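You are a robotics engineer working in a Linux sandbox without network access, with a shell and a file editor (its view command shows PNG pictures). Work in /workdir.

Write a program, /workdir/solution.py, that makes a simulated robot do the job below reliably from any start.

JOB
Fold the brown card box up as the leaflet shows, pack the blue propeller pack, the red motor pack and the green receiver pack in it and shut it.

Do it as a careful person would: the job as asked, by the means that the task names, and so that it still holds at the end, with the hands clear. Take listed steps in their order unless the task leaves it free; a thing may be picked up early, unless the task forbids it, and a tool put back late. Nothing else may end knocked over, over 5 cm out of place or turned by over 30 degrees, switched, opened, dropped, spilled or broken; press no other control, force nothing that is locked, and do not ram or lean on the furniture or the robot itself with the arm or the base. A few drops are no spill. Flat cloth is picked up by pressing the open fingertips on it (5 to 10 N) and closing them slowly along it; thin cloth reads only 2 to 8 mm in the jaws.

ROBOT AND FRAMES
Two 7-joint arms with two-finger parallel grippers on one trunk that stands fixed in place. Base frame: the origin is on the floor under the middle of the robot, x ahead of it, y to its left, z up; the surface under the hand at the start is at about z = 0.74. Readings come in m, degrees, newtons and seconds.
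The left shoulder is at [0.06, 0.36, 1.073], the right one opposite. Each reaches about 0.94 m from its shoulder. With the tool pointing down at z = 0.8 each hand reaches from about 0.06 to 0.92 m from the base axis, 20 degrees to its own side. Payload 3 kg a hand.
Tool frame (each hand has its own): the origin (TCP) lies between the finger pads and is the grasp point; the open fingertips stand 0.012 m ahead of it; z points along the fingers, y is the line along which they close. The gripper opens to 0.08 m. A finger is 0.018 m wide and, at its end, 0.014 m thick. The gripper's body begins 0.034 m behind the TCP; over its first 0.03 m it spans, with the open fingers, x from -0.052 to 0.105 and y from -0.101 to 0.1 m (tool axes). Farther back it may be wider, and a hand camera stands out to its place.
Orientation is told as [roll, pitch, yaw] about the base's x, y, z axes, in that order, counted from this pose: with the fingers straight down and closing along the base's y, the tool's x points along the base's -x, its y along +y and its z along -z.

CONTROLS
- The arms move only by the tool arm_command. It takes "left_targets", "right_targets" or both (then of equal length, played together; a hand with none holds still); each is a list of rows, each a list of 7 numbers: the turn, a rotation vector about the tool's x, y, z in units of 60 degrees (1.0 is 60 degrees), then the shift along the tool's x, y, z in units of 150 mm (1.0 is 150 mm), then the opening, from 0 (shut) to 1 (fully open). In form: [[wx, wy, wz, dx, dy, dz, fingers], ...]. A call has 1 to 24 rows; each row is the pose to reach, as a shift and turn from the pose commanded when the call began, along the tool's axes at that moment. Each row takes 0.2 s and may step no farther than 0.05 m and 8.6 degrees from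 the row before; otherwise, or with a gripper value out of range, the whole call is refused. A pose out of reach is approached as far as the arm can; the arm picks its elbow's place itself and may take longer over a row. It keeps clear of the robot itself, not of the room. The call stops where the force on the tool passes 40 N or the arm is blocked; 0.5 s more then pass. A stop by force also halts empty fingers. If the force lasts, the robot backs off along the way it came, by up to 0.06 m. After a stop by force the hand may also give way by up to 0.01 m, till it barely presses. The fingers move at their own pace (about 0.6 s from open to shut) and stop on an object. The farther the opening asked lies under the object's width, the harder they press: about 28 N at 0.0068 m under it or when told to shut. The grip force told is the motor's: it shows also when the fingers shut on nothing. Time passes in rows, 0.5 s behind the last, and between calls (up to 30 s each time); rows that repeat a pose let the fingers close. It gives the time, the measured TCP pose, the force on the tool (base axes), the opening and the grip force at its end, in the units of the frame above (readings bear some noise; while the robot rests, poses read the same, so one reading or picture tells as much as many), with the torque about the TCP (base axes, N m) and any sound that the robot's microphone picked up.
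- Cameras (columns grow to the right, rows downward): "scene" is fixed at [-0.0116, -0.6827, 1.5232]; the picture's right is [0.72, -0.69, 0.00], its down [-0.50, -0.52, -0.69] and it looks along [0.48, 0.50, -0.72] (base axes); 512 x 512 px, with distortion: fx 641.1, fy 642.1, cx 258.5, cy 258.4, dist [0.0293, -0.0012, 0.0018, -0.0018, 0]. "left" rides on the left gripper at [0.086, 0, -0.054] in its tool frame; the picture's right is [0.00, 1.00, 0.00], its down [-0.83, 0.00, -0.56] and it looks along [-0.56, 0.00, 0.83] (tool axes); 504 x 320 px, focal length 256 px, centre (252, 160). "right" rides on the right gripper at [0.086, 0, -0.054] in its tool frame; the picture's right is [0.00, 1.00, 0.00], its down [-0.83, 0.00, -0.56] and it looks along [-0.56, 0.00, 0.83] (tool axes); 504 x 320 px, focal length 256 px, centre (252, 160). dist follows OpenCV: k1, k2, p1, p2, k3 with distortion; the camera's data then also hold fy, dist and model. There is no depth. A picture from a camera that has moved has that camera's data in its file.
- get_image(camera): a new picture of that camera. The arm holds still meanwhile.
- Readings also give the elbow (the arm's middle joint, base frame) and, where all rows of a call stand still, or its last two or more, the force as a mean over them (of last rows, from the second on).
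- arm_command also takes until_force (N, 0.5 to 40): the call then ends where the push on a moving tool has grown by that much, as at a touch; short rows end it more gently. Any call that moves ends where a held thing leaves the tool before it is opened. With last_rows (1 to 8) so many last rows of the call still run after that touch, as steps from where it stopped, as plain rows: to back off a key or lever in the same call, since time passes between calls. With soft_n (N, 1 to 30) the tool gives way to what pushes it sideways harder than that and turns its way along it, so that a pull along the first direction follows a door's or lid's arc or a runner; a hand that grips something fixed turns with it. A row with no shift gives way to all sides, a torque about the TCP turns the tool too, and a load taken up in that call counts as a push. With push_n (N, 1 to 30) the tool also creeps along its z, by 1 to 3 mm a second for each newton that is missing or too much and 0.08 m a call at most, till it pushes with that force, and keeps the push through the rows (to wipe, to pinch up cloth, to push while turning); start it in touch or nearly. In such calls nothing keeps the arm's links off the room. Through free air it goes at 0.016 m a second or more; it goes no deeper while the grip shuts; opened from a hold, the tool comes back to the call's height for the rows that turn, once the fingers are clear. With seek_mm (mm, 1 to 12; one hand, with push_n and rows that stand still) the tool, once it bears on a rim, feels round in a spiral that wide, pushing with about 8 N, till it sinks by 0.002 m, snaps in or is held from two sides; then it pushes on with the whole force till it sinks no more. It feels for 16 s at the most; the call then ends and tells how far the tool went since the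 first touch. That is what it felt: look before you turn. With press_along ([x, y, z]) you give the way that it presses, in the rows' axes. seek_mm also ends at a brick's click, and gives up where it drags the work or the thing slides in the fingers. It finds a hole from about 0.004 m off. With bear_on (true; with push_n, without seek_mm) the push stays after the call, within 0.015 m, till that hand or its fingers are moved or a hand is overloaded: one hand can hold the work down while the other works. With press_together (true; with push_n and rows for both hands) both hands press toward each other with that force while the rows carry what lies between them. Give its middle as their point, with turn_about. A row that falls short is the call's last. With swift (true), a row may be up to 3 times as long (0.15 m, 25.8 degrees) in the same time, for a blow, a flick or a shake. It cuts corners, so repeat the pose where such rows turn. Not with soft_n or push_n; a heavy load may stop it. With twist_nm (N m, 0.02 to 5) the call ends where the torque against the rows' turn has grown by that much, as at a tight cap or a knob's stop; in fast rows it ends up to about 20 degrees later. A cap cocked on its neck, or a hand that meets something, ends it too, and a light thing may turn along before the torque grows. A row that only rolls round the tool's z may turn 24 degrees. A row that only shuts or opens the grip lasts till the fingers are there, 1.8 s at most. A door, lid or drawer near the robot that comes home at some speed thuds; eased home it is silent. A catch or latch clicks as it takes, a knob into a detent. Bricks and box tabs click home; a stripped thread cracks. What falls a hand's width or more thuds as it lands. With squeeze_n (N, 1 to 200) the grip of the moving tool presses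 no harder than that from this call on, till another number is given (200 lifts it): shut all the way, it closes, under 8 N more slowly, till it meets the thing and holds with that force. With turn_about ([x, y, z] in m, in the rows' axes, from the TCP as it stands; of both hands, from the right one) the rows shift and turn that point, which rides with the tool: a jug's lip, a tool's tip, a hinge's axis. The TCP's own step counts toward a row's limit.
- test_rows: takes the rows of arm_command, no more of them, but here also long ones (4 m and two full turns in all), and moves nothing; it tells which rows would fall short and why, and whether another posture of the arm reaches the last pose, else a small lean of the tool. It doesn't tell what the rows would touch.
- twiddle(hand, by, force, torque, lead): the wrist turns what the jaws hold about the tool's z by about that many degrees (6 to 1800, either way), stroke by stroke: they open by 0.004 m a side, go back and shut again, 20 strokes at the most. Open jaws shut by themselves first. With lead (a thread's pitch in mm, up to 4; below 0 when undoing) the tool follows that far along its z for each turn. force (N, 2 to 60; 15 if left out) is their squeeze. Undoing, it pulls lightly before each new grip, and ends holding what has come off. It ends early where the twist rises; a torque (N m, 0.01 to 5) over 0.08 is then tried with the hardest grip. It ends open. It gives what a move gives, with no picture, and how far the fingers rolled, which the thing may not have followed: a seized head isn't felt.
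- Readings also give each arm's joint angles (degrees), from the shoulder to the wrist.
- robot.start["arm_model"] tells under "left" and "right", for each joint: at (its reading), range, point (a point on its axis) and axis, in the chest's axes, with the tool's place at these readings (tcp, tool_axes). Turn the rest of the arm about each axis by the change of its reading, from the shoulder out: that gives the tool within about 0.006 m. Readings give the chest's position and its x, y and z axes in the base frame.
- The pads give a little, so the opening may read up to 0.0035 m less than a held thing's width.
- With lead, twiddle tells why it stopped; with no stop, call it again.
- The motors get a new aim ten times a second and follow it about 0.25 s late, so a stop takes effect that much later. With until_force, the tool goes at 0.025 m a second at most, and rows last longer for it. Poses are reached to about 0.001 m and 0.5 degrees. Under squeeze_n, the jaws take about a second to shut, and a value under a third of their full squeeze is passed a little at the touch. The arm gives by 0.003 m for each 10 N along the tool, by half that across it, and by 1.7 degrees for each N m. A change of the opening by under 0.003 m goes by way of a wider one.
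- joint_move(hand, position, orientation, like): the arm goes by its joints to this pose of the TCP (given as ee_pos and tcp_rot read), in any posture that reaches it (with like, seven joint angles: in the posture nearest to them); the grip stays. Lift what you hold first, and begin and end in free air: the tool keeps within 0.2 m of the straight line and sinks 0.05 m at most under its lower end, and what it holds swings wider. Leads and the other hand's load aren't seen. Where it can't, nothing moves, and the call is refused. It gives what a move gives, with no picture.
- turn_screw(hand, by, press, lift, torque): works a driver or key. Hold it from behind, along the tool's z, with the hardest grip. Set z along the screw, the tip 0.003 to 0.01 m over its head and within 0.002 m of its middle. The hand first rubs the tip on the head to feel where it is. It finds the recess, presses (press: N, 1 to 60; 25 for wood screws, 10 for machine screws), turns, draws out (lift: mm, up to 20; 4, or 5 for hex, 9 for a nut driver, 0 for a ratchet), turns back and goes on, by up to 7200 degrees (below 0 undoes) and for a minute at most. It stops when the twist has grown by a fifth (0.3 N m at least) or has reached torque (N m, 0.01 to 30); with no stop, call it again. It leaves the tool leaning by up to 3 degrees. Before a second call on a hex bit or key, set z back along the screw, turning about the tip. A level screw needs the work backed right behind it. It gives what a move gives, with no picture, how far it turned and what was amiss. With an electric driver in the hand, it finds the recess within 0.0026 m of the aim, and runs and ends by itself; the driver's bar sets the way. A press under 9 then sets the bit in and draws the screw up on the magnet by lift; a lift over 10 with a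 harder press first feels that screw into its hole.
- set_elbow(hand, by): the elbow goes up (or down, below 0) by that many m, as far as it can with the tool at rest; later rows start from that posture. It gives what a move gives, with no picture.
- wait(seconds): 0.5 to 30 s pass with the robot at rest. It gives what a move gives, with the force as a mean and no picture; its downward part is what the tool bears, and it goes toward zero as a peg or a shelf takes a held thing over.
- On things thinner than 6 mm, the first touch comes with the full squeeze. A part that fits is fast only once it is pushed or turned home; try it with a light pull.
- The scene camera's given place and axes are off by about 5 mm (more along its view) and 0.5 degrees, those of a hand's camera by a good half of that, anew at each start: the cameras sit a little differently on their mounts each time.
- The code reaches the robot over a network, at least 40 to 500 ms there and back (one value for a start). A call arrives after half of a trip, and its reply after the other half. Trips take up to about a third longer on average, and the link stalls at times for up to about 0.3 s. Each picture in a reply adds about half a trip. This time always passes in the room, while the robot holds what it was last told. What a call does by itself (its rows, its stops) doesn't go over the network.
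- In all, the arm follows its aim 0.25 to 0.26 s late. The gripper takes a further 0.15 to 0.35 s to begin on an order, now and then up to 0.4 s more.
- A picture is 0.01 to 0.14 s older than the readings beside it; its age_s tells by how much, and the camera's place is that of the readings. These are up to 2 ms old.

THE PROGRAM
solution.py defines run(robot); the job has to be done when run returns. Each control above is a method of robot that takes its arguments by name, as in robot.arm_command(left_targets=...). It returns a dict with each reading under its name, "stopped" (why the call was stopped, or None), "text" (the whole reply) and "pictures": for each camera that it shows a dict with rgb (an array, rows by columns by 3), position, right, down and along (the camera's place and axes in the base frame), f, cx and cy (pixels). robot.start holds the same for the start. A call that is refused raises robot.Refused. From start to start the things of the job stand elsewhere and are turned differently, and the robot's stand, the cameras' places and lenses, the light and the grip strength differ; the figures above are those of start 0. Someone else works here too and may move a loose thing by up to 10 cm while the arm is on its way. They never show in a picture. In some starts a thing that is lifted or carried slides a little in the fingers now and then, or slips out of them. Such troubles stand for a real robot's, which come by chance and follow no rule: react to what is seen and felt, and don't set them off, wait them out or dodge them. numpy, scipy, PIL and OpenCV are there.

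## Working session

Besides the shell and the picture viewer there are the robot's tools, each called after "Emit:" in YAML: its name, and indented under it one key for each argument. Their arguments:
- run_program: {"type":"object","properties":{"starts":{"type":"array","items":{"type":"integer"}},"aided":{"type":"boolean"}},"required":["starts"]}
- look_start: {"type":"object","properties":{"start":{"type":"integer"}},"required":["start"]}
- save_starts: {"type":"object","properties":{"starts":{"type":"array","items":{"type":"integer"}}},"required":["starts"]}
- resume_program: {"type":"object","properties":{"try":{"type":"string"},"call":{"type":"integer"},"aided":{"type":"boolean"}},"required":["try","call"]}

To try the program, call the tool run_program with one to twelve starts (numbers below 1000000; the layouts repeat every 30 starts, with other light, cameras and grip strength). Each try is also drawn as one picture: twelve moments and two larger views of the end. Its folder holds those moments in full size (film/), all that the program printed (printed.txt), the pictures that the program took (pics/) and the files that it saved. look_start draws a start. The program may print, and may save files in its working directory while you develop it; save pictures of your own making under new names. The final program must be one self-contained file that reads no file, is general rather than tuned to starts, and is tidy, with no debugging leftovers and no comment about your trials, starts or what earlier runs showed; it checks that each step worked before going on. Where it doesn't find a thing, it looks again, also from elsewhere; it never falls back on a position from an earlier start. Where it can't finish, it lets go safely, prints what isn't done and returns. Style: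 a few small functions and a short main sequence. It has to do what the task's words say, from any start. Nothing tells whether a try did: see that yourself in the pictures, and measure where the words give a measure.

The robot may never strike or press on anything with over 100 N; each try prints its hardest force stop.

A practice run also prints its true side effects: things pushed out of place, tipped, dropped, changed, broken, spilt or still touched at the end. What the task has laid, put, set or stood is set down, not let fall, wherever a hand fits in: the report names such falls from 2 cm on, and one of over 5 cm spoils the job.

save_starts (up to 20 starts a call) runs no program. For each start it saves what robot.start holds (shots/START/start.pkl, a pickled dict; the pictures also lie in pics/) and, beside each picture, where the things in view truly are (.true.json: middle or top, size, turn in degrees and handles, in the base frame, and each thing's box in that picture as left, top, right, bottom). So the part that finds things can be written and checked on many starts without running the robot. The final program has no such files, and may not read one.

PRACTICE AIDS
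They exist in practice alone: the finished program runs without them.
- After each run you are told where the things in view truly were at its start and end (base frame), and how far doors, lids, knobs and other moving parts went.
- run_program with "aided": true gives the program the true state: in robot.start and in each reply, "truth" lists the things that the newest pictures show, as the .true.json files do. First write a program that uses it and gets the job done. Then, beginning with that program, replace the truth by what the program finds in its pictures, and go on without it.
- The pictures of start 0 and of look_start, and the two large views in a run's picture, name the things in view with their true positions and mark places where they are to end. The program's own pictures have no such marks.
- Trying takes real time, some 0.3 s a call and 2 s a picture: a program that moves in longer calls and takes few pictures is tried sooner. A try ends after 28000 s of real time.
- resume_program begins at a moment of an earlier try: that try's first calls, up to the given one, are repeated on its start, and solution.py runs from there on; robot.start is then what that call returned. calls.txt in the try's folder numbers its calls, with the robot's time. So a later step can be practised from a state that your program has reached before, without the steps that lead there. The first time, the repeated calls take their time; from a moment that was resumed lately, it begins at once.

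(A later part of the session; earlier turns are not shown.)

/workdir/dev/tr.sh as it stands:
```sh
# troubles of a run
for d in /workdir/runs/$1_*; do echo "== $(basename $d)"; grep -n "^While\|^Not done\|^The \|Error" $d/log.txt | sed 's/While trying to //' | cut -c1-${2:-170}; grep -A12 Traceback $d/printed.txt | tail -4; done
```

Emit:
run_program:
  starts: [282,283,284,285,286,287,288,289,290,291,292,293]
  aided: true

```text
start 282: the program ran to its end; ended at 860 s after 391 calls; force stops 2, the hardest at 40 N; side effects: none; picture: runs/125_start282/film.png
truly, at the start (base frame, m): brown card box middle [0.364, -0.151, 0.741], turned -167.0 degrees; blue propeller pack middle [0.595, 0.117, 0.749], turned -24.0 degrees; brown card box inside top [0.364, -0.153, 0.743], turned -167.0 degrees; red motor pack middle [0.38, 0.115, 0.75], turned 64.0 degrees; green receiver pack middle [0.476, 0.095, 0.748], turned -102.0 degrees; label carton middle [0.683, -0.275, 1.249], turned -94.0 degrees; lens carton middle [0.683, -0.191, 1.247], turned -89.0 degrees; box leaflet middle [0.649, -0.22, 0.873], turned -90.0 degrees; brown card box left back ear middle [0.483, -0.238, 0.741], turned to 0.0 degrees (shut 90.0, open 0.0); brown card box left lid wing middle [0.498, -0.349, 0.741], turned to 0.0 degrees (shut 90.0, open 0.0); brown card box back wall middle [0.389, -0.261, 0.741], turned to -0.0 degrees (shut 90.0, open 0.0); brown card box left side middle [0.458, -0.129, 0.741], turned to -0.0 degrees (shut 90.0, open 0.0); brown card box lid middle [0.413, -0.365, 0.741], turned to 0.0 degrees (shut 90.0, open 0.0); brown card box left front ear middle [0.433, -0.02, 0.741], turned to -0.0 degrees (shut 90.0, open 0.0); brown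 card box right back ear middle [0.294, -0.282, 0.741], turned to 0.0 degrees (shut 90.0, open 0.0); brown card box inner wall middle [0.325, 0.014, 0.741], turned to 0.0 degrees (shut 90.0, open 0.0)
truly, at the end (base frame, m): brown card box middle [0.37, 0.031, 0.741], turned 179.0 degrees; brown card box wall top middle [0.371, 0.114, 0.793], turned to 86.1 degrees (shut 90.0, open 0.0); brown card box lid flap middle [0.371, 0.106, 0.772], turned to 87.3 degrees (shut 90.0, open 0.0); brown card box inner wall middle [0.371, 0.111, 0.768], turned to 93.1 degrees (shut 90.0, open 0.0); brown card box front wall middle [0.371, 0.118, 0.767], turned to 89.4 degrees (shut 90.0, open 0.0); brown card box lid middle [0.37, 0.024, 0.793], turned to 92.4 degrees (shut 90.0, open 0.0); brown card box left lid wing middle [0.437, 0.026, 0.773], turned to 89.2 degrees (shut 90.0, open 0.0); brown card box back wall middle [0.369, -0.057, 0.767], turned to 87.5 degrees (shut 90.0, open 0.0); brown card box left side middle [0.442, 0.03, 0.767], turned to 89.2 degrees (shut 90.0, open 0.0); brown card box right lid wing middle [0.302, 0.028, 0.773], turned to 88.5 degrees (shut 90.0, open 0.0); brown card box right side middle [0.298, 0.032, 0.767], turned to 89.2 degrees (shut 90.0, open 0.0); box leaflet middle [0.649, -0.22, 0.873], turned -90.0 degrees; light switch middle [0.736, 0.16, 1.15], turned to 9.0 degrees (shut -9.0, open 9.0); lens carton middle [0.683, -0.191, 1.247], turned -89.0 degrees; label carton middle [0.683, -0.275, 1.249], turned -94.0 degrees
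truly, parts that move: brown card box left back ear turns from 90 (shut) to 0 (open) degrees: 0 at the start, 0 to 166.1 on the way, 89.6 at the end; brown card box left lid wing turns from 90 (shut) to 0 (open) degrees: 0 at the start, 0 to 172 on the way, 89.2 at the end; brown card box back wall turns from 90 (shut) to 0 (open) degrees: -0 at the start, -0.7 to 90.5 on the way, 87.5 at the end; brown card box left side turns from 90 (shut) to 0 (open) degrees: -0 at the start, -0 to 127.7 on the way, 89.2 at the end; brown card box lid turns from 90 (shut) to 0 (open) degrees: 0 at the start, -1.3 to 92.4 on the way, 92.4 at the end; brown card box left front ear turns from 90 (shut) to 0 (open) degrees: -0 at the start, -0 to 167.2 on the way, 89.6 at the end; brown card box right back ear turns from 90 (shut) to 0 (open) degrees: 0 at the start, 0 to 172 on the way, 89.6 at the end; brown card box inner wall turns from 90 (shut) to 0 (open) degrees: 0 at the start, 0 to 109.5 on the way, 93.1 at the end

start 283: the program ran to its end; ended at 932 s after 404 calls; force stops 2, the hardest at 40 N; side effects: none; picture: runs/125_start283/film.png
truly, at the start (base frame, m): brown card box middle [0.396, -0.158, 0.741], turned 173.0 degrees; blue propeller pack middle [0.332, 0.1, 0.749], turned -175.0 degrees; brown card box inside top [0.396, -0.16, 0.743], turned 173.0 degrees; red motor pack middle [0.425, 0.094, 0.75], turned 38.0 degrees; green receiver pack middle [0.537, 0.042, 0.748], turned 158.0 degrees; box leaflet middle [0.649, -0.22, 0.873], turned -90.0 degrees; brown card box left front ear middle [0.507, -0.059, 0.741], turned to -0.0 degrees (shut 90.0, open 0.0); brown card box inner wall middle [0.418, 0.01, 0.741], turned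 to 0.0 degrees (shut 90.0, open 0.0); brown card box left lid wing middle [0.453, -0.39, 0.741], turned to 0.0 degrees (shut 90.0, open 0.0); brown card box left back ear middle [0.478, -0.281, 0.741], turned to 0.0 degrees (shut 90.0, open 0.0); brown card box wall top middle [0.414, -0.018, 0.741], turned to -0.0 degrees (shut 90.0, open 0.0); brown card box front wall middle [0.411, -0.047, 0.741], turned to -0.0 degrees (shut 90.0, open 0.0); brown card box lid middle [0.368, -0.375, 0.741], turned to 0.0 degrees (shut 90.0, open 0.0); brown card box back wall middle [0.381, -0.269, 0.741], turned to -0.0 degrees (shut 90.0, open 0.0); brown card box left side middle [0.492, -0.171, 0.741], turned to -0.0 degrees (shut 90.0, open 0.0); brown card box lid flap middle [0.354, -0.477, 0.741], turned to 0.0 degrees (shut 90.0, open 0.0)
truly, at the end (base frame, m): brown card box middle [0.373, 0.032, 0.741], turned 179.0 degrees; brown card box wall top middle [0.375, 0.115, 0.792], turned to 90.8 degrees (shut 90.0, open 0.0); brown card box lid flap middle [0.375, 0.107, 0.773], turned to 87.7 degrees (shut 90.0, open 0.0); brown card box front wall middle [0.375, 0.119, 0.767], turned to 89.4 degrees (shut 90.0, open 0.0); brown card box inner wall middle [0.375, 0.111, 0.767], turned to 88.4 degrees (shut 90.0, open 0.0); brown card box lid middle [0.373, 0.025, 0.793], turned to 91.9 degrees (shut 90.0, open 0.0); brown card box left lid wing middle [0.441, 0.027, 0.774], turned to 88.8 degrees (shut 90.0, open 0.0); brown card box back wall middle [0.371, -0.056, 0.767], turned to 87.5 degrees (shut 90.0, open 0.0); brown card box left side middle [0.445, 0.03, 0.767], turned to 89.2 degrees (shut 90.0, open 0.0); brown card box right lid wing middle [0.306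, 0.03, 0.774], turned to 89.7 degrees (shut 90.0, open 0.0); brown card box right back ear middle [0.328, -0.051, 0.767], turned to 89.4 degrees (shut 90.0, open 0.0); brown card box right side middle [0.302, 0.033, 0.767], turned to 89.2 degrees (shut 90.0, open 0.0); box leaflet middle [0.649, -0.22, 0.873], turned -90.0 degrees
truly, parts that move: brown card box left front ear turns from 90 (shut) to 0 (open) degrees: -0 at the start, -0 to 165.3 on the way, 89.6 at the end; brown card box inner wall turns from 90 (shut) to 0 (open) degrees: 0 at the start, 0 to 108.6 on the way, 88.4 at the end; brown card box left lid wing turns from 90 (shut) to 0 (open) degrees: 0 at the start, 0 to 171.5 on the way, 88.8 at the end; brown card box left back ear turns from 90 (shut) to 0 (open) degrees: 0 at the start, 0 to 166.7 on the way, 89.4 at the end; brown card box wall top turns from 90 (shut) to 0 (open) degrees: -0 at the start, -0.1 to 97.7 on the way, 90.8 at the end; brown card box front wall turns from 90 (shut) to 0 (open) degrees: -0 at the start, -0.5 to 90.5 on the way, 89.4 at the end; brown card box lid turns from 90 (shut) to 0 (open) degrees: 0 at the start, -1.5 to 91.9 on the way, 91.9 at the end; brown card box back wall turns from 90 (shut) to 0 (open) degrees: -0 at the start, -1.2 to 90.5 on the way, 87.5 at the end

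start 284: the program ran to its end; ended at 748 s after 347 calls; force stops 0; side effects: none; picture: runs/125_start284/film.png
truly, at the start (base frame, m): brown card box middle [0.474, -0.212, 0.741], turned 176.0 degrees; blue propeller pack middle [0.404, 0.101, 0.749], turned -74.0 degrees; brown card box inside top [0.474, -0.214, 0.743], turned 176.0 degrees; red motor pack middle [0.505, 0.095, 0.75], turned 60.0 degrees; green receiver pack middle [0.622, 0.109, 0.748], turned -169.0 degrees; label carton middle [0.783, -0.275, 1.249], turned -94.0 degrees; brown card box back wall middle [0.466, -0.324, 0.741], turned to -0.0 degrees (shut 90.0, open 0.0); lens carton middle [0.783, -0.191, 1.247], turned -89.0 degrees; light switch middle [0.836, 0.16, 1.15], turned to 9.0 degrees (shut -9.0, open 9.0); brown card box left back ear middle [0.563, -0.33, 0.741], turned to 0.0 degrees (shut 90.0, open 0.0); lamp strip carton middle [0.783, -0.367, 1.262], turned -87.0 degrees; brown card box inner wall middle [0.487, -0.043, 0.741], turned to 0.0 degrees (shut 90.0, open 0.0); brown card box left side middle [0.571, -0.219, 0.741], turned to -0.0 degrees (shut 90.0, open 0.0); box leaflet middle [0.749, -0.22, 0.873], turned -90.0 degrees; brown card box right back ear middle [0.369, -0.316, 0.741], turned to 0.0 degrees (shut 90.0, open 0.0); connector carton middle [0.783, -0.457, 1.24], turned -92.0 degrees
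truly, at the end (base frame, m): brown card box middle [0.472, -0.039, 0.741], turned 178.0 degrees; brown card box wall top middle [0.475, 0.045, 0.792], turned to 91.3 degrees (shut 90.0, open 0.0); brown card box lid flap middle [0.474, 0.037, 0.772], turned to 87.3 degrees (shut 90.0, open 0.0); brown card box front wall middle [0.475, 0.048, 0.767], turned to 89.4 degrees (shut 90.0, open 0.0); brown card box inner wall middle [0.475, 0.041, 0.767], turned to 87.9 degrees (shut 90.0, open 0.0); brown card box lid middle [0.472, -0.046, 0.793], turned to 92.4 degrees (shut 90.0, open 0.0); brown card box left lid wing middle [0.54, -0.044, 0.773], turned to 88.0 degrees (shut 90.0, open 0.0); brown card box back wall middle [0.469, -0.126, 0.767], turned to 87.5 degrees (shut 90.0, open 0.0); brown card box left side middle [0.544, -0.041, 0.767], turned to 89.3 degrees (shut 90.0, open 0.0); brown card box right lid wing middle [0.404, -0.04, 0.773], turned to 87.9 degrees (shut 90.0, open 0.0); brown card box right side middle [0.4, -0.036, 0.767], turned to 89.3 degrees (shut 90.0, open 0.0); box leaflet middle [0.749, -0.22, 0.873], turned -90.0 degrees; light switch middle [0.836, 0.16, 1.15], turned to 9.0 degrees (shut -9.0, open 9.0); lens carton middle [0.783, -0.191, 1.247], turned -89.0 degrees; label carton middle [0.783, -0.275, 1.249], turned -94.0 degrees; skid carton middle [0.783, -0.103, 1.255], turned -92.0 degrees
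truly, parts that move: brown card box back wall turns from 90 (shut) to 0 (open) degrees: -0 at the start, -0.5 to 90.5 on the way, 87.5 at the end; light switch turns from -9 (shut) to 9 (open) degrees: 9 at the start, 9 to 9 on the way, 9 at the end; brown card box left back ear turns from 90 (shut) to 0 (open) degrees: 0 at the start, 0 to 167.3 on the way, 89.4 at the end; brown card box inner wall turns from 90 (shut) to 0 (open) degrees: 0 at the start, 0 to 105.4 on the way, 87.9 at the end; brown card box left side turns from 90 (shut) to 0 (open) degrees: -0 at the start, -0 to 126.4 on the way, 89.3 at the end; brown card box right back ear turns from 90 (shut) to 0 (open) degrees: 0 at the start, 0 to 167.2 on the way, 89.4 at the end; brown card box right side turns from 90 (shut) to 0 (open) degrees: -0 at the start, -0 to 124.1 on the way, 89.3 at the end; brown card box right front ear turns from 90 (shut) to 0 (open) degrees: -0 at the start, -0 to 166.7 on the way, 89.6 at the end

start 285: the program ran to its end; ended at 843 s after 377 calls; force stops 0; side effects: none; picture: runs/125_start285/film.png
truly, at the start (base frame, m): brown card box middle [0.385, -0.247, 0.741], turned 173.0 degrees; blue propeller pack middle [0.318, 0.078, 0.749], turned 40.0 degrees; brown card box inside top [0.385, -0.249, 0.743], turned 173.0 degrees; red motor pack middle [0.305, -0.019, 0.75], turned 68.0 degrees; green receiver pack middle [0.414, 0.064, 0.748], turned -136.0 degrees; brown card box left back ear middle [0.469, -0.369, 0.741], turned to 0.0 degrees (shut 90.0, open 0.0); brown card box back wall middle [0.372, -0.359, 0.741], turned to -0.0 degrees (shut 90.0, open 0.0); brown card box left side middle [0.482, -0.258, 0.741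], turned to -0.0 degrees (shut 90.0, open 0.0); box leaflet middle [0.649, -0.27, 0.873], turned -90.0 degrees; brown card box left lid wing middle [0.446, -0.478, 0.741], turned to 0.0 degrees (shut 90.0, open 0.0); brown card box lid middle [0.36, -0.465, 0.741], turned to 0.0 degrees (shut 90.0, open 0.0); brown card box right back ear middle [0.276, -0.347, 0.741], turned to 0.0 degrees (shut 90.0, open 0.0); brown card box right side middle [0.288, -0.236, 0.741], turned to -0.0 degrees (shut 90.0, open 0.0); brown card box right lid wing middle [0.273, -0.459, 0.741], turned to 0.0 degrees (shut 90.0, open 0.0); brown card box left front ear middle [0.494, -0.146, 0.741], turned to -0.0 degrees (shut 90.0, open 0.0); brown card box inner wall middle [0.404, -0.079, 0.741], turned to 0.0 degrees (shut 90.0, open 0.0)
truly, at the end (base frame, m): brown card box middle [0.37, 0.03, 0.741], turned 179.0 degrees; brown card box wall top middle [0.371, 0.113, 0.793], turned to 81.4 degrees (shut 90.0, open 0.0); brown card box lid flap middle [0.371, 0.106, 0.773], turned to 90.6 degrees (shut 90.0, open 0.0); brown card box inner wall middle [0.371, 0.11, 0.768], turned to 97.7 degrees (shut 90.0, open 0.0); brown card box front wall middle [0.371, 0.117, 0.767], turned to 89.5 degrees (shut 90.0, open 0.0); brown card box lid middle [0.37, 0.025, 0.793], turned to 89.5 degrees (shut 90.0, open 0.0); brown card box left lid wing middle [0.437, 0.027, 0.773], turned to 89.5 degrees (shut 90.0, open 0.0); brown card box back wall middle [0.368, -0.057, 0.767], turned to 90.0 degrees (shut 90.0, open 0.0); brown card box left side middle [0.442, 0.029, 0.767], turned to 89.2 degrees (shut 90.0, open 0.0); brown card box right lid wing middle [0.302, 0.03, 0.773], turned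 to 88.4 degrees (shut 90.0, open 0.0); brown card box right side middle [0.298, 0.031, 0.767], turned to 89.1 degrees (shut 90.0, open 0.0); box leaflet middle [0.649, -0.27, 0.873], turned -90.0 degrees
truly, parts that move: brown card box left back ear turns from 90 (shut) to 0 (open) degrees: 0 at the start, 0 to 167.4 on the way, 89.6 at the end; brown card box back wall turns from 90 (shut) to 0 (open) degrees: -0 at the start, -0.4 to 90.5 on the way, 90 at the end; brown card box left side turns from 90 (shut) to 0 (open) degrees: -0 at the start, -0 to 126.3 on the way, 89.2 at the end; brown card box left lid wing turns from 90 (shut) to 0 (open) degrees: 0 at the start, 0 to 172 on the way, 89.5 at the end; brown card box lid turns from 90 (shut) to 0 (open) degrees: 0 at the start, -1.5 to 89.5 on the way, 89.5 at the end; brown card box right back ear turns from 90 (shut) to 0 (open) degrees: 0 at the start, 0 to 168.3 on the way, 91 at the end; brown card box right side turns from 90 (shut) to 0 (open) degrees: -0 at the start, -0 to 127.3 on the way, 89.1 at the end; brown card box right lid wing turns from 90 (shut) to 0 (open) degrees: 0 at the start, -0.1 to 170.8 on the way, 88.4 at the end

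start 286: the program ran to its end; ended at 890 s after 404 calls; force stops 1, the hardest at 40 N; side effects: none; picture: runs/125_start286/film.png
truly, at the start (base frame, m): brown card box middle [0.412, -0.127, 0.741], turned -180.0 degrees; blue propeller pack middle [0.366, 0.161, 0.749], turned -96.0 degrees; brown card box inside top [0.412, -0.128, 0.743], turned -180.0 degrees; red motor pack middle [0.59, 0.17, 0.75], turned 139.0 degrees; green receiver pack middle [0.495, 0.113, 0.748], turned -55.0 degrees; label carton middle [0.683, -0.175, 1.249], turned -94.0 degrees; lamp strip carton middle [0.683, -0.267, 1.262], turned -87.0 degrees; lens carton middle [0.683, -0.091, 1.247], turned -89.0 degrees; box leaflet middle [0.65, -0.098, 0.873], turned -90.0 degrees; brown card box left back ear middle [0.51, -0.238, 0.741], turned to 0.0 degrees (shut 90.0, open 0.0); brown card box left side middle [0.509, -0.126, 0.741], turned to -0.0 degrees (shut 90.0, open 0.0); brown card box back wall middle [0.413, -0.239, 0.741], turned to -0.0 degrees (shut 90.0, open 0.0); brown card box left lid wing middle [0.5, -0.349, 0.741], turned to 0.0 degrees (shut 90.0, open 0.0); brown card box lid middle [0.414, -0.346, 0.741], turned to 0.0 degrees (shut 90.0, open 0.0); brown card box left front ear middle [0.508, -0.013, 0.741], turned to -0.0 degrees (shut 90.0, open 0.0); brown card box right back ear middle [0.316, -0.239, 0.741], turned to 0.0 degrees (shut 90.0, open 0.0)
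truly, at the end (base frame, m): brown card box wall top middle [0.368, 0.118, 0.793], turned to 84.7 degrees (shut 90.0, open 0.0); brown card box lid flap middle [0.368, 0.11, 0.772], turned to 87.4 degrees (shut 90.0, open 0.0); brown card box inner wall middle [0.368, 0.114, 0.768], turned to 94.4 degrees (shut 90.0, open 0.0); brown card box front wall middle [0.368, 0.122, 0.767], turned to 89.5 degrees (shut 90.0, open 0.0); brown card box lid middle [0.367, 0.028, 0.793], turned to 92.2 degrees (shut 90.0, open 0.0); brown card box left lid wing middle [0.435, 0.031, 0.773], turned to 88.8 degrees (shut 90.0, open 0.0); brown card box left side middle [0.439, 0.034, 0.767], turned to 89.2 degrees (shut 90.0, open 0.0); brown card box back wall middle [0.367, -0.053, 0.767], turned to 87.5 degrees (shut 90.0, open 0.0); brown card box right lid wing middle [0.3, 0.031, 0.773], turned to 89.0 degrees (shut 90.0, open 0.0); brown card box right side middle [0.295, 0.035, 0.767], turned to 89.2 degrees (shut 90.0, open 0.0); box leaflet middle [0.65, -0.098, 0.873], turned -90.0 degrees; bearing carton middle [0.683, 0.088, 1.243], turned -87.0 degrees; label carton middle [0.683, -0.175, 1.249], turned -94.0 degrees; lens carton middle [0.683, -0.091, 1.247], turned -89.0 degrees; lamp strip carton middle [0.683, -0.267, 1.262], turned -87.0 degrees; skid carton middle [0.683, -0.003, 1.255], turned -92.0 degrees
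truly, parts that move: brown card box left back ear turns from 90 (shut) to 0 (open) degrees: 0 at the start, 0 to 168.5 on the way, 89.6 at the end; brown card box left side turns from 90 (shut) to 0 (open) degrees: -0 at the start, -0 to 125.4 on the way, 89.2 at the end; brown card box back wall turns from 90 (shut) to 0 (open) degrees: -0 at the start, -0.4 to 90.5 on the way, 87.5 at the end; brown card box left lid wing turns from 90 (shut) to 0 (open) degrees: 0 at the start, 0 to 172 on the way, 88.8 at the end; brown card box lid turns from 90 (shut) to 0 (open) degrees: 0 at the start, -1.4 to 92.2 on the way, 92.2 at the end; brown card box left front ear turns from 90 (shut) to 0 (open) degrees: -0 at the start, -0 to 167.9 on the way, 89.6 at the end; brown card box right back ear turns from 90 (shut) to 0 (open) degrees: 0 at the start, -0.2 to 169.6 on the way, 89.6 at the end; brown card box inner wall turns from 90 (shut) to 0 (open) degrees: 0 at the start, 0 to 109 on the way, 94.4 at the end

start 287: the program ran to its end; ended at 773 s after 354 calls; force stops 0; side effects: none; picture: runs/125_start287/film.png
truly, at the start (base frame, m): brown card box middle [0.516, -0.152, 0.741], turned -176.0 degrees; blue propeller pack middle [0.43, 0.125, 0.749], turned -120.0 degrees; brown card box inside top [0.516, -0.154, 0.743], turned -176.0 degrees; red motor pack middle [0.622, 0.129, 0.75], turned 34.0 degrees; green receiver pack middle [0.541, 0.142, 0.748], turned -22.0 degrees; box leaflet middle [0.749, -0.17, 0.873], turned -90.0 degrees; brown card box left back ear middle [0.621, -0.257, 0.741], turned to 0.0 degrees (shut 90.0, open 0.0); brown card box left side middle [0.613, -0.145, 0.741], turned to -0.0 degrees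 (shut 90.0, open 0.0); brown card box back wall middle [0.524, -0.264, 0.741], turned to -0.0 degrees (shut 90.0, open 0.0); brown card box left lid wing middle [0.618, -0.368, 0.741], turned to 0.0 degrees (shut 90.0, open 0.0); brown card box left front ear middle [0.605, -0.033, 0.741], turned to -0.0 degrees (shut 90.0, open 0.0); brown card box lid middle [0.532, -0.371, 0.741], turned to 0.0 degrees (shut 90.0, open 0.0); brown card box front wall middle [0.508, -0.04, 0.741], turned to -0.0 degrees (shut 90.0, open 0.0); brown card box right back ear middle [0.427, -0.271, 0.741], turned to 0.0 degrees (shut 90.0, open 0.0); brown card box right side middle [0.419, -0.159, 0.741], turned to -0.0 degrees (shut 90.0, open 0.0); brown card box wall top middle [0.506, -0.012, 0.741], turned to -0.0 degrees (shut 90.0, open 0.0)
truly, at the end (base frame, m): brown card box middle [0.463, -0.045, 0.741], turned 179.0 degrees; brown card box wall top middle [0.464, 0.039, 0.793], turned to 86.0 degrees (shut 90.0, open 0.0); brown card box lid flap middle [0.464, 0.031, 0.774], turned to 88.1 degrees (shut 90.0, open 0.0); brown card box inner wall middle [0.464, 0.035, 0.768], turned to 93.2 degrees (shut 90.0, open 0.0); brown card box front wall middle [0.464, 0.042, 0.767], turned to 89.4 degrees (shut 90.0, open 0.0); brown card box lid middle [0.463, -0.052, 0.794], turned to 91.5 degrees (shut 90.0, open 0.0); brown card box left side middle [0.535, -0.045, 0.767], turned to 89.1 degrees (shut 90.0, open 0.0); brown card box back wall middle [0.462, -0.132, 0.767], turned to 87.6 degrees (shut 90.0, open 0.0); brown card box right lid wing middle [0.395, -0.047, 0.774], turned to 87.8 degrees (shut 90.0, open 0.0); brown card box right back ear middle [0.419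, -0.127, 0.767], turned to 89.8 degrees (shut 90.0, open 0.0); brown card box right side middle [0.391, -0.044, 0.767], turned to 89.1 degrees (shut 90.0, open 0.0); box leaflet middle [0.749, -0.17, 0.873], turned -90.0 degrees
truly, parts that move: brown card box left back ear turns from 90 (shut) to 0 (open) degrees: 0 at the start, 0 to 165.2 on the way, 89.8 at the end; brown card box left side turns from 90 (shut) to 0 (open) degrees: -0 at the start, -0 to 126 on the way, 89.1 at the end; brown card box back wall turns from 90 (shut) to 0 (open) degrees: -0 at the start, -0.9 to 90.5 on the way, 87.6 at the end; brown card box left lid wing turns from 90 (shut) to 0 (open) degrees: 0 at the start, 0 to 171.1 on the way, 88.1 at the end; brown card box left front ear turns from 90 (shut) to 0 (open) degrees: -0 at the start, -0 to 163.3 on the way, 89.6 at the end; brown card box lid turns from 90 (shut) to 0 (open) degrees: 0 at the start, -2.5 to 91.5 on the way, 91.5 at the end; brown card box front wall turns from 90 (shut) to 0 (open) degrees: -0 at the start, -0.5 to 90.5 on the way, 89.4 at the end; brown card box right back ear turns from 90 (shut) to 0 (open) degrees: 0 at the start, 0 to 167.6 on the way, 89.8 at the end

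start 288: the program ran to its end; ended at 1046 s after 403 calls; force stops 0; side effects: none; picture: runs/125_start288/film.png
truly, at the start (base frame, m): brown card box middle [0.354, -0.115, 0.741], turned -173.0 degrees; blue propeller pack middle [0.585, 0.131, 0.749], turned -56.0 degrees; brown card box inside top [0.354, -0.117, 0.743], turned -173.0 degrees; red motor pack middle [0.324, 0.141, 0.75], turned -162.0 degrees; green receiver pack middle [0.423, 0.177, 0.748], turned 54.0 degrees; box leaflet middle [0.649, -0.17, 0.873], turned -90.0 degrees; brown card box left side middle [0.45, -0.103, 0.741], turned to -0.0 degrees (shut 90.0, open 0.0); brown card box left back ear middle [0.464, -0.214, 0.741], turned to 0.0 degrees (shut 90.0, open 0.0); brown card box left front ear middle [0.436, 0.008, 0.741], turned to -0.0 degrees (shut 90.0, open 0.0); brown card box back wall middle [0.368, -0.227, 0.741], turned to -0.0 degrees (shut 90.0, open 0.0); brown card box front wall middle [0.34, -0.004, 0.741], turned to -0.0 degrees (shut 90.0, open 0.0); brown card box wall top middle [0.336, 0.025, 0.741], turned to -0.0 degrees (shut 90.0, open 0.0); brown card box left lid wing middle [0.468, -0.325, 0.741], turned to 0.0 degrees (shut 90.0, open 0.0); brown card box right side middle [0.258, -0.128, 0.741], turned to -0.0 degrees (shut 90.0, open 0.0); brown card box inner wall middle [0.332, 0.053, 0.741], turned to 0.0 degrees (shut 90.0, open 0.0); brown card box lid middle [0.382, -0.333, 0.741], turned to 0.0 degrees (shut 90.0, open 0.0)
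truly, at the end (base frame, m): brown card box middle [0.369, 0.034, 0.741], turned 178.0 degrees; brown card box wall top middle [0.371, 0.117, 0.793], turned to 80.2 degrees (shut 90.0, open 0.0); brown card box lid flap middle [0.371, 0.109, 0.773], turned to 87.6 degrees (shut 90.0, open 0.0); brown card box inner wall middle [0.371, 0.113, 0.768], turned to 98.9 degrees (shut 90.0, open 0.0); brown card box front wall middle [0.371, 0.12, 0.767], turned to 89.5 degrees (shut 90.0, open 0.0); brown card box lid middle [0.368, 0.026, 0.793], turned to 92.0 degrees (shut 90.0, open 0.0); brown card box left lid wing middle [0.436, 0.028, 0.773], turned to 90.0 degrees (shut 90.0, open 0.0); brown card box left side middle [0.44, 0.031, 0.767], turned to 89.2 degrees (shut 90.0, open 0.0); brown card box back wall middle [0.366, -0.054, 0.767], turned to 87.5 degrees (shut 90.0, open 0.0); brown card box right lid wing middle [0.302, 0.032, 0.773], turned to 90.0 degrees (shut 90.0, open 0.0); brown card box right side middle [0.297, 0.036, 0.767], turned to 89.2 degrees (shut 90.0, open 0.0); brown card box right back ear middle [0.323, -0.048, 0.767], turned to 89.8 degrees (shut 90.0, open 0.0); box leaflet middle [0.649, -0.17, 0.873], turned -90.0 degrees
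truly, parts that move: brown card box left side turns from 90 (shut) to 0 (open) degrees: -0 at the start, -0 to 127.2 on the way, 89.2 at the end; brown card box left back ear turns from 90 (shut) to 0 (open) degrees: 0 at the start, 0 to 168.6 on the way, 89.8 at the end; brown card box left front ear turns from 90 (shut) to 0 (open) degrees: -0 at the start, -0 to 166.3 on the way, 89.6 at the end; brown card box back wall turns from 90 (shut) to 0 (open) degrees: -0 at the start, -0.8 to 90.5 on the way, 87.5 at the end; brown card box front wall turns from 90 (shut) to 0 (open) degrees: -0 at the start, -0.3 to 90.6 on the way, 89.5 at the end; brown card box wall top turns from 90 (shut) to 0 (open) degrees: -0 at the start, -0.2 to 81.9 on the way, 80.2 at the end; brown card box left lid wing turns from 90 (shut) to 0 (open) degrees: 0 at the start, 0 to 172 on the way, 90 at the end; brown card box right side turns from 90 (shut) to 0 (open) degrees: -0 at the start, -0.1 to 130.4 on the way, 89.2 at the end

start 289: the program ran to its end; ended at 817 s after 364 calls; force stops 0; side effects: none; picture: runs/125_start289/film.png
truly, at the start (base frame, m): brown card box middle [0.511, -0.103, 0.741], turned -166.0 degrees; blue propeller pack middle [0.508, 0.198, 0.749], turned -68.0 degrees; brown card box inside top [0.511, -0.104, 0.743], turned -166.0 degrees; red motor pack middle [0.62, 0.12, 0.75], turned 47.0 degrees; green receiver pack middle [0.65, 0.224, 0.748], turned 140.0 degrees; brown card box back wall middle [0.538, -0.212, 0.741], turned to -0.0 degrees (shut 90.0, open 0.0); brown card box left side middle [0.605, -0.079, 0.741], turned to -0.0 degrees (shut 90.0, open 0.0); brown card box left back ear middle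 [0.632, -0.188, 0.741], turned to 0.0 degrees (shut 90.0, open 0.0); brown card box right side middle [0.417, -0.126, 0.741], turned to -0.0 degrees (shut 90.0, open 0.0); brown card box right back ear middle [0.444, -0.235, 0.741], turned to 0.0 degrees (shut 90.0, open 0.0); brown card box front wall middle [0.484, 0.006, 0.741], turned to -0.0 degrees (shut 90.0, open 0.0); box leaflet middle [0.799, -0.12, 0.873], turned -90.0 degrees; brown card box left front ear middle [0.578, 0.03, 0.741], turned to -0.0 degrees (shut 90.0, open 0.0); brown card box lid middle [0.564, -0.315, 0.741], turned to 0.0 degrees (shut 90.0, open 0.0); brown card box wall top middle [0.477, 0.034, 0.741], turned to -0.0 degrees (shut 90.0, open 0.0); brown card box left lid wing middle [0.649, -0.298, 0.741], turned to 0.0 degrees (shut 90.0, open 0.0)
truly, at the end (base frame, m): brown card box middle [0.519, -0.001, 0.741], turned 179.0 degrees; brown card box wall top middle [0.52, 0.082, 0.793], turned to 90.5 degrees (shut 90.0, open 0.0); brown card box lid flap middle [0.52, 0.074, 0.772], turned to 87.4 degrees (shut 90.0, open 0.0); brown card box front wall middle [0.52, 0.086, 0.767], turned to 89.4 degrees (shut 90.0, open 0.0); brown card box inner wall middle [0.52, 0.078, 0.767], turned to 88.7 degrees (shut 90.0, open 0.0); brown card box lid middle [0.519, -0.008, 0.793], turned to 92.3 degrees (shut 90.0, open 0.0); brown card box left lid wing middle [0.587, -0.006, 0.773], turned to 87.8 degrees (shut 90.0, open 0.0); brown card box left side middle [0.591, -0.002, 0.767], turned to 89.2 degrees (shut 90.0, open 0.0); brown card box back wall middle [0.518, -0.089, 0.767], turned to 87.5 degrees (shut 90.0, open 0.0); brown card box right lid wing middle [0.451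, -0.004, 0.773], turned to 89.0 degrees (shut 90.0, open 0.0); brown card box right side middle [0.447, 0.0, 0.767], turned to 89.2 degrees (shut 90.0, open 0.0); box leaflet middle [0.799, -0.12, 0.873], turned -90.0 degrees; bearing carton middle [0.833, 0.088, 1.243], turned -87.0 degrees; label carton middle [0.833, -0.175, 1.249], turned -94.0 degrees; lens carton middle [0.833, -0.091, 1.247], turned -89.0 degrees; lamp strip carton middle [0.833, -0.267, 1.262], turned -87.0 degrees
truly, parts that move: brown card box back wall turns from 90 (shut) to 0 (open) degrees: -0 at the start, -0.8 to 90.5 on the way, 87.5 at the end; brown card box left side turns from 90 (shut) to 0 (open) degrees: -0 at the start, -0 to 123.6 on the way, 89.2 at the end; brown card box left back ear turns from 90 (shut) to 0 (open) degrees: 0 at the start, 0 to 165.5 on the way, 89.4 at the end; brown card box right side turns from 90 (shut) to 0 (open) degrees: -0 at the start, -0 to 129.3 on the way, 89.2 at the end; brown card box right back ear turns from 90 (shut) to 0 (open) degrees: 0 at the start, 0 to 166.2 on the way, 89.4 at the end; brown card box front wall turns from 90 (shut) to 0 (open) degrees: -0 at the start, -0.2 to 90.5 on the way, 89.4 at the end; brown card box left front ear turns from 90 (shut) to 0 (open) degrees: -0 at the start, -0 to 166.9 on the way, 89.6 at the end; brown card box lid turns from 90 (shut) to 0 (open) degrees: 0 at the start, -1.5 to 92.3 on the way, 92.3 at the end

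start 290: the program ran to its end; ended at 748 s after 348 calls; force stops 0; side effects: none; picture: runs/125_start290/film.png
truly, at the start (base frame, m): brown card box middle [0.521, -0.066, 0.741], turned 177.0 degrees; blue propeller pack middle [0.441, 0.222, 0.749], turned -28.0 degrees; brown card box inside top [0.521, -0.067, 0.743], turned 177.0 degrees; red motor pack middle [0.543, 0.202, 0.75], turned 21.0 degrees; green receiver pack middle [0.697, 0.177, 0.748], turned 95.0 degrees; brown card box right side middle [0.424, -0.061, 0.741], turned to -0.0 degrees (shut 90.0, open 0.0); brown card box back wall middle [0.516, -0.178, 0.741], turned to -0.0 degrees (shut 90.0, open 0.0); brown card box right back ear middle [0.419, -0.173, 0.741], turned to 0.0 degrees (shut 90.0, open 0.0); brown card box front wall middle [0.526, 0.047, 0.741], turned to -0.0 degrees (shut 90.0, open 0.0); brown card box right front ear middle [0.429, 0.051, 0.741], turned to -0.0 degrees (shut 90.0, open 0.0); brown card box left side middle [0.618, -0.07, 0.741], turned to -0.0 degrees (shut 90.0, open 0.0); brown card box wall top middle [0.527, 0.075, 0.741], turned to -0.0 degrees (shut 90.0, open 0.0); box leaflet middle [0.749, -0.12, 0.873], turned -90.0 degrees; brown card box left back ear middle [0.613, -0.181, 0.741], turned to 0.0 degrees (shut 90.0, open 0.0); brown card box inner wall middle [0.529, 0.104, 0.741], turned to 0.0 degrees (shut 90.0, open 0.0); brown card box left front ear middle [0.623, 0.043, 0.741], turned to -0.0 degrees (shut 90.0, open 0.0)
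truly, at the end (base frame, m): brown card box middle [0.461, -0.052, 0.741], turned 178.0 degrees; brown card box wall top middle [0.464, 0.031, 0.792], turned to 94.7 degrees (shut 90.0, open 0.0); brown card box lid flap middle [0.464, 0.023, 0.772], turned to 87.3 degrees (shut 90.0, open 0.0); brown card box front wall middle [0.464, 0.035, 0.767], turned to 89.5 degrees (shut 90.0, open 0.0); brown card box inner wall middle [0.464, 0.027, 0.767], turned to 84.5 degrees (shut 90.0, open 0.0); brown card box lid middle [0.461, -0.059, 0.793], turned to 92.3 degrees (shut 90.0, open 0.0); brown card box left lid wing middle [0.529, -0.058, 0.773], turned to 88.1 degrees (shut 90.0, open 0.0); brown card box left side middle [0.533, -0.055, 0.767], turned to 89.7 degrees (shut 90.0, open 0.0); brown card box back wall middle [0.458, -0.14, 0.767], turned to 87.5 degrees (shut 90.0, open 0.0); brown card box right lid wing middle [0.394, -0.054, 0.773], turned to 89.1 degrees (shut 90.0, open 0.0); brown card box right side middle [0.39, -0.05, 0.767], turned to 89.7 degrees (shut 90.0, open 0.0); box leaflet middle [0.749, -0.12, 0.873], turned -90.0 degrees; label carton middle [0.783, -0.175, 1.249], turned -94.0 degrees; lens carton middle [0.783, -0.091, 1.247], turned -89.0 degrees; light switch middle [0.836, 0.26, 1.15], turned to 9.0 degrees (shut -9.0, open 9.0)
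truly, parts that move: brown card box right side turns from 90 (shut) to 0 (open) degrees: -0 at the start, -0 to 127.7 on the way, 89.7 at the end; brown card box back wall turns from 90 (shut) to 0 (open) degrees: -0 at the start, -1 to 90.5 on the way, 87.5 at the end; brown card box right back ear turns from 90 (shut) to 0 (open) degrees: 0 at the start, 0 to 167 on the way, 89.4 at the end; brown card box front wall turns from 90 (shut) to 0 (open) degrees: -0 at the start, -0.4 to 90.5 on the way, 89.5 at the end; brown card box right front ear turns from 90 (shut) to 0 (open) degrees: -0 at the start, -0 to 166.9 on the way, 89.6 at the end; brown card box left side turns from 90 (shut) to 0 (open) degrees: -0 at the start, -0 to 125.8 on the way, 89.7 at the end; brown card box wall top turns from 90 (shut) to 0 (open) degrees: -0 at the start, -0.2 to 94.8 on the way, 94.7 at the end; brown card box left back ear turns from 90 (shut) to 0 (open) degrees: 0 at the start, 0 to 166.1 on the way, 89.4 at the end

start 291: the program ran to its end; ended at 789 s after 354 calls; force stops 0; side effects: none; picture: runs/125_start291/film.png
truly, at the start (base frame, m): brown card box middle [0.545, -0.087, 0.741], turned -173.0 degrees; blue propeller pack middle [0.489, 0.167, 0.749], turned 72.0 degrees; brown card box inside top [0.545, -0.089, 0.743], turned -173.0 degrees; red motor pack middle [0.595, 0.175, 0.75], turned -23.0 degrees; green receiver pack middle [0.718, 0.115, 0.748], turned -127.0 degrees; brown card box back wall middle [0.558, -0.199, 0.741], turned to -0.0 degrees (shut 90.0, open 0.0); brown card box left back ear middle [0.654, -0.187, 0.741], turned to 0.0 degrees (shut 90.0, open 0.0); brown card box right back ear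 middle [0.461, -0.21, 0.741], turned to 0.0 degrees (shut 90.0, open 0.0); brown card box left side middle [0.641, -0.076, 0.741], turned to -0.0 degrees (shut 90.0, open 0.0); brown card box right side middle [0.448, -0.099, 0.741], turned to -0.0 degrees (shut 90.0, open 0.0); box leaflet middle [0.799, -0.17, 0.873], turned -90.0 degrees; brown card box lid middle [0.57, -0.305, 0.741], turned to 0.0 degrees (shut 90.0, open 0.0); brown card box left lid wing middle [0.657, -0.298, 0.741], turned to 0.0 degrees (shut 90.0, open 0.0); brown card box right lid wing middle [0.485, -0.318, 0.741], turned to 0.0 degrees (shut 90.0, open 0.0); brown card box front wall middle [0.531, 0.024, 0.741], turned to -0.0 degrees (shut 90.0, open 0.0); brown card box left front ear middle [0.628, 0.036, 0.741], turned to -0.0 degrees (shut 90.0, open 0.0)
truly, at the end (base frame, m): brown card box wall top middle [0.52, 0.074, 0.793], turned to 90.5 degrees (shut 90.0, open 0.0); brown card box lid flap middle [0.52, 0.066, 0.772], turned to 87.4 degrees (shut 90.0, open 0.0); brown card box front wall middle [0.52, 0.077, 0.767], turned to 89.4 degrees (shut 90.0, open 0.0); brown card box inner wall middle [0.52, 0.07, 0.767], turned to 88.7 degrees (shut 90.0, open 0.0); brown card box lid middle [0.519, -0.017, 0.793], turned to 92.2 degrees (shut 90.0, open 0.0); brown card box left lid wing middle [0.586, -0.014, 0.773], turned to 88.4 degrees (shut 90.0, open 0.0); brown card box back wall middle [0.517, -0.097, 0.767], turned to 87.5 degrees (shut 90.0, open 0.0); brown card box left side middle [0.591, -0.011, 0.767], turned to 89.2 degrees (shut 90.0, open 0.0); brown card box right lid wing middle [0.451, -0.012, 0.773], turned to 88.2 degrees (shut 90.0, open 0.0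); brown card box right side middle [0.447, -0.008, 0.767], turned to 89.2 degrees (shut 90.0, open 0.0); box leaflet middle [0.799, -0.17, 0.873], turned -90.0 degrees; lens carton middle [0.833, -0.141, 1.247], turned -89.0 degrees
truly, parts that move: brown card box back wall turns from 90 (shut) to 0 (open) degrees: -0 at the start, -0.5 to 90.5 on the way, 87.5 at the end; brown card box left back ear turns from 90 (shut) to 0 (open) degrees: 0 at the start, 0 to 165.4 on the way, 89.4 at the end; brown card box right back ear turns from 90 (shut) to 0 (open) degrees: 0 at the start, 0 to 169.5 on the way, 89.4 at the end; brown card box left side turns from 90 (shut) to 0 (open) degrees: -0 at the start, -0 to 126.3 on the way, 89.2 at the end; brown card box right side turns from 90 (shut) to 0 (open) degrees: -0 at the start, -0 to 125.2 on the way, 89.2 at the end; brown card box lid turns from 90 (shut) to 0 (open) degrees: 0 at the start, -1.5 to 92.2 on the way, 92.2 at the end; brown card box left lid wing turns from 90 (shut) to 0 (open) degrees: 0 at the start, 0 to 171.5 on the way, 88.4 at the end; brown card box right lid wing turns from 90 (shut) to 0 (open) degrees: 0 at the start, 0 to 170.4 on the way, 88.2 at the end

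start 292: the program ran to its end; ended at 760 s after 350 calls; force stops 1, the hardest at 40 N; side effects: none; picture: runs/125_start292/film.png
truly, at the start (base frame, m): brown card box middle [0.466, -0.149, 0.741], turned -166.0 degrees; blue propeller pack middle [0.423, 0.122, 0.749], turned 79.0 degrees; brown card box inside top [0.466, -0.151, 0.743], turned -166.0 degrees; red motor pack middle [0.538, 0.129, 0.75], turned 14.0 degrees; green receiver pack middle [0.645, 0.027, 0.748], turned 81.0 degrees; label carton middle [0.783, -0.275, 1.249], turned -94.0 degrees; box leaflet middle [0.75, -0.248, 0.873], turned -90.0 degrees; brown card box left lid wing middle [0.605, -0.343, 0.741], turned to 0.0 degrees (shut 90.0, open 0.0); brown card box lid middle [0.52, -0.361, 0.741], turned to 0.0 degrees (shut 90.0, open 0.0); brown card box left back ear middle [0.587, -0.233, 0.741], turned to 0.0 degrees (shut 90.0, open 0.0); brown card box back wall middle [0.494, -0.258, 0.741], turned to -0.0 degrees (shut 90.0, open 0.0); brown card box lid flap middle [0.546, -0.46, 0.741], turned to 0.0 degrees (shut 90.0, open 0.0); brown card box right lid wing middle [0.437, -0.386, 0.741], turned to 0.0 degrees (shut 90.0, open 0.0); brown card box left front ear middle [0.532, -0.016, 0.741], turned to -0.0 degrees (shut 90.0, open 0.0); brown card box right back ear middle [0.4, -0.281, 0.741], turned to 0.0 degrees (shut 90.0, open 0.0); brown card box inner wall middle [0.423, 0.015, 0.741], turned to 0.0 degrees (shut 90.0, open 0.0)
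truly, at the end (base frame, m): brown card box middle [0.473, -0.045, 0.741], turned 180.0 degrees; brown card box wall top middle [0.473, 0.038, 0.792], turned to 93.9 degrees (shut 90.0, open 0.0); brown card box lid flap middle [0.473, 0.03, 0.774], turned to 87.8 degrees (shut 90.0, open 0.0); brown card box front wall middle [0.473, 0.042, 0.767], turned to 89.5 degrees (shut 90.0, open 0.0); brown card box inner wall middle [0.473, 0.035, 0.767], turned to 85.3 degrees (shut 90.0, open 0.0); brown card box lid middle [0.472, -0.052, 0.794], turned to 91.7 degrees (shut 90.0, open 0.0); brown card box left lid wing middle [0.54, -0.049, 0.774], turned to 89.0 degrees (shut 90.0, open 0.0); brown card box back wall middle [0.472, -0.133, 0.767], turned to 87.4 degrees (shut 90.0, open 0.0); brown card box left side middle [0.544, -0.046, 0.767], turned to 89.9 degrees (shut 90.0, open 0.0); brown card box right lid wing middle [0.405, -0.048, 0.774], turned to 88.8 degrees (shut 90.0, open 0.0); brown card box right back ear middle [0.429, -0.128, 0.767], turned to 89.4 degrees (shut 90.0, open 0.0); brown card box right side middle [0.401, -0.045, 0.767], turned to 89.6 degrees (shut 90.0, open 0.0); box leaflet middle [0.75, -0.248, 0.873], turned -90.0 degrees; label carton middle [0.783, -0.275, 1.249], turned -94.0 degrees
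truly, parts that move: brown card box left lid wing turns from 90 (shut) to 0 (open) degrees: 0 at the start, 0 to 172 on the way, 89 at the end; brown card box lid turns from 90 (shut) to 0 (open) degrees: 0 at the start, -1.4 to 91.7 on the way, 91.7 at the end; brown card box left back ear turns from 90 (shut) to 0 (open) degrees: 0 at the start, 0 to 165.3 on the way, 89.5 at the end; brown card box back wall turns from 90 (shut) to 0 (open) degrees: -0 at the start, -0.5 to 90.5 on the way, 87.4 at the end; brown card box lid flap turns from 90 (shut) to 0 (open) degrees: 0 at the start, -4 to 102.1 on the way, 87.8 at the end; brown card box right lid wing turns from 90 (shut) to 0 (open) degrees: 0 at the start, -0.1 to 172 on the way, 88.8 at the end; brown card box left front ear turns from 90 (shut) to 0 (open) degrees: -0 at the start, -0 to 164.9 on the way, 89.6 at the end; brown card box right back ear turns from 90 (shut) to 0 (open) degrees: 0 at the start, 0 to 166.5 on the way, 89.4 at the end

start 293: the program ran to its end; ended at 765 s after 339 calls; force stops 2, the hardest at 40 N; side effects: none; picture: runs/125_start293/film.png
truly, at the start (base frame, m): brown card box middle [0.401, -0.066, 0.741], turned -174.0 degrees; blue propeller pack middle [0.322, 0.223, 0.749], turned -163.0 degrees; brown card box inside top [0.402, -0.068, 0.743], turned -174.0 degrees; red motor pack middle [0.407, 0.179, 0.75], turned -102.0 degrees; green receiver pack middle [0.475, 0.204, 0.748], turned 76.0 degrees; box leaflet middle [0.649, -0.12, 0.873], turned -90.0 degrees; brown card box left side middle [0.498, -0.055, 0.741], turned to -0.0 degrees (shut 90.0, open 0.0); brown card box left back ear middle [0.51, -0.166, 0.741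], turned to 0.0 degrees (shut 90.0, open 0.0); brown card box back wall middle [0.414, -0.178, 0.741], turned to -0.0 degrees (shut 90.0, open 0.0); brown card box left front ear middle [0.485, 0.057, 0.741], turned to -0.0 degrees (shut 90.0, open 0.0); brown card box right side middle [0.305, -0.077, 0.741], turned to -0.0 degrees (shut 90.0, open 0.0); brown card box left lid wing middle [0.513, -0.278, 0.741], turned to 0.0 degrees (shut 90.0, open 0.0); brown card box right back ear middle [0.318, -0.188, 0.741], turned to 0.0 degrees (shut 90.0, open 0.0); brown card box front wall middle [0.389, 0.045, 0.741], turned to -0.0 degrees (shut 90.0, open 0.0); brown card box lid middle [0.426, -0.284, 0.741], turned to 0.0 degrees (shut 90.0, open 0.0); brown card box wall top middle [0.386, 0.074, 0.741], turned to -0.0 degrees (shut 90.0, open 0.0)
truly, at the end (base frame, m): brown card box middle [0.372, 0.03, 0.741], turned 179.0 degrees; brown card box wall top middle [0.374, 0.114, 0.792], turned to 92.2 degrees (shut 90.0, open 0.0); brown card box lid flap middle [0.373, 0.105, 0.773], turned to 87.6 degrees (shut 90.0, open 0.0); brown card box front wall middle [0.374, 0.117, 0.767], turned to 89.4 degrees (shut 90.0, open 0.0); brown card box inner wall middle [0.374, 0.11, 0.767], turned to 87.0 degrees (shut 90.0, open 0.0); brown card box lid middle [0.372, 0.023, 0.793], turned to 92.0 degrees (shut 90.0, open 0.0); brown card box left lid wing middle [0.439, 0.025, 0.773], turned to 89.2 degrees (shut 90.0, open 0.0); brown card box back wall middle [0.37, -0.058, 0.767], turned to 87.5 degrees (shut 90.0, open 0.0); brown card box left side middle [0.443, 0.028, 0.767], turned to 89.4 degrees (shut 90.0, open 0.0); brown card box right lid wing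 middle [0.304, 0.028, 0.773], turned to 88.3 degrees (shut 90.0, open 0.0); brown card box right side middle [0.3, 0.032, 0.767], turned to 89.4 degrees (shut 90.0, open 0.0); box leaflet middle [0.649, -0.12, 0.873], turned -90.0 degrees; bearing carton middle [0.683, 0.088, 1.243], turned -87.0 degrees; skid carton middle [0.683, -0.003, 1.255], turned -92.0 degrees
truly, parts that move: brown card box left side turns from 90 (shut) to 0 (open) degrees: -0 at the start, -0 to 124.9 on the way, 89.4 at the end; brown card box left back ear turns from 90 (shut) to 0 (open) degrees: 0 at the start, 0 to 165.7 on the way, 89.4 at the end; brown card box back wall turns from 90 (shut) to 0 (open) degrees: -0 at the start, -0.6 to 90.5 on the way, 87.5 at the end; brown card box left front ear turns from 90 (shut) to 0 (open) degrees: -0 at the start, -0 to 166 on the way, 89.6 at the end; brown card box right side turns from 90 (shut) to 0 (open) degrees: -0 at the start, -0 to 126.1 on the way, 89.4 at the end; brown card box left lid wing turns from 90 (shut) to 0 (open) degrees: 0 at the start, 0 to 172 on the way, 89.2 at the end; brown card box right back ear turns from 90 (shut) to 0 (open) degrees: 0 at the start, 0 to 168.2 on the way, 89.4 at the end; brown card box front wall turns from 90 (shut) to 0 (open) degrees: -0 at the start, -0.5 to 90.5 on the way, 89.4 at the end
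```

```bash
cd /workdir; bash dev/tr.sh 125
```

```text
== 125_start282
362:The box is folded, packed and shut.
== 125_start283
169:lock the front wall: a move was stopped: stopped in row 3 (right hand): the force on the tool passed its limit at 40 N (the readings are from after the stop); the com
375:The box is folded, packed and shut.
== 125_start284
320:The box is folded, packed and shut.
== 125_start285
348:The box is folded, packed and shut.
== 125_start286
373:The box is folded, packed and shut.
== 125_start287
328:The box is folded, packed and shut.
== 125_start288
78:fold the near side to 19 degrees: the card's edge was not felt
376:The box is folded, packed and shut.
== 125_start289
337:The box is folded, packed and shut.
== 125_start290
322:The box is folded, packed and shut.
== 125_start291
288:pack the green receiver pack: the green receiver pack is not in the fingers
328:The box is folded, packed and shut.
== 125_start292
324:The box is folded, packed and shut.
== 125_start293
313:The box is folded, packed and shut.
```

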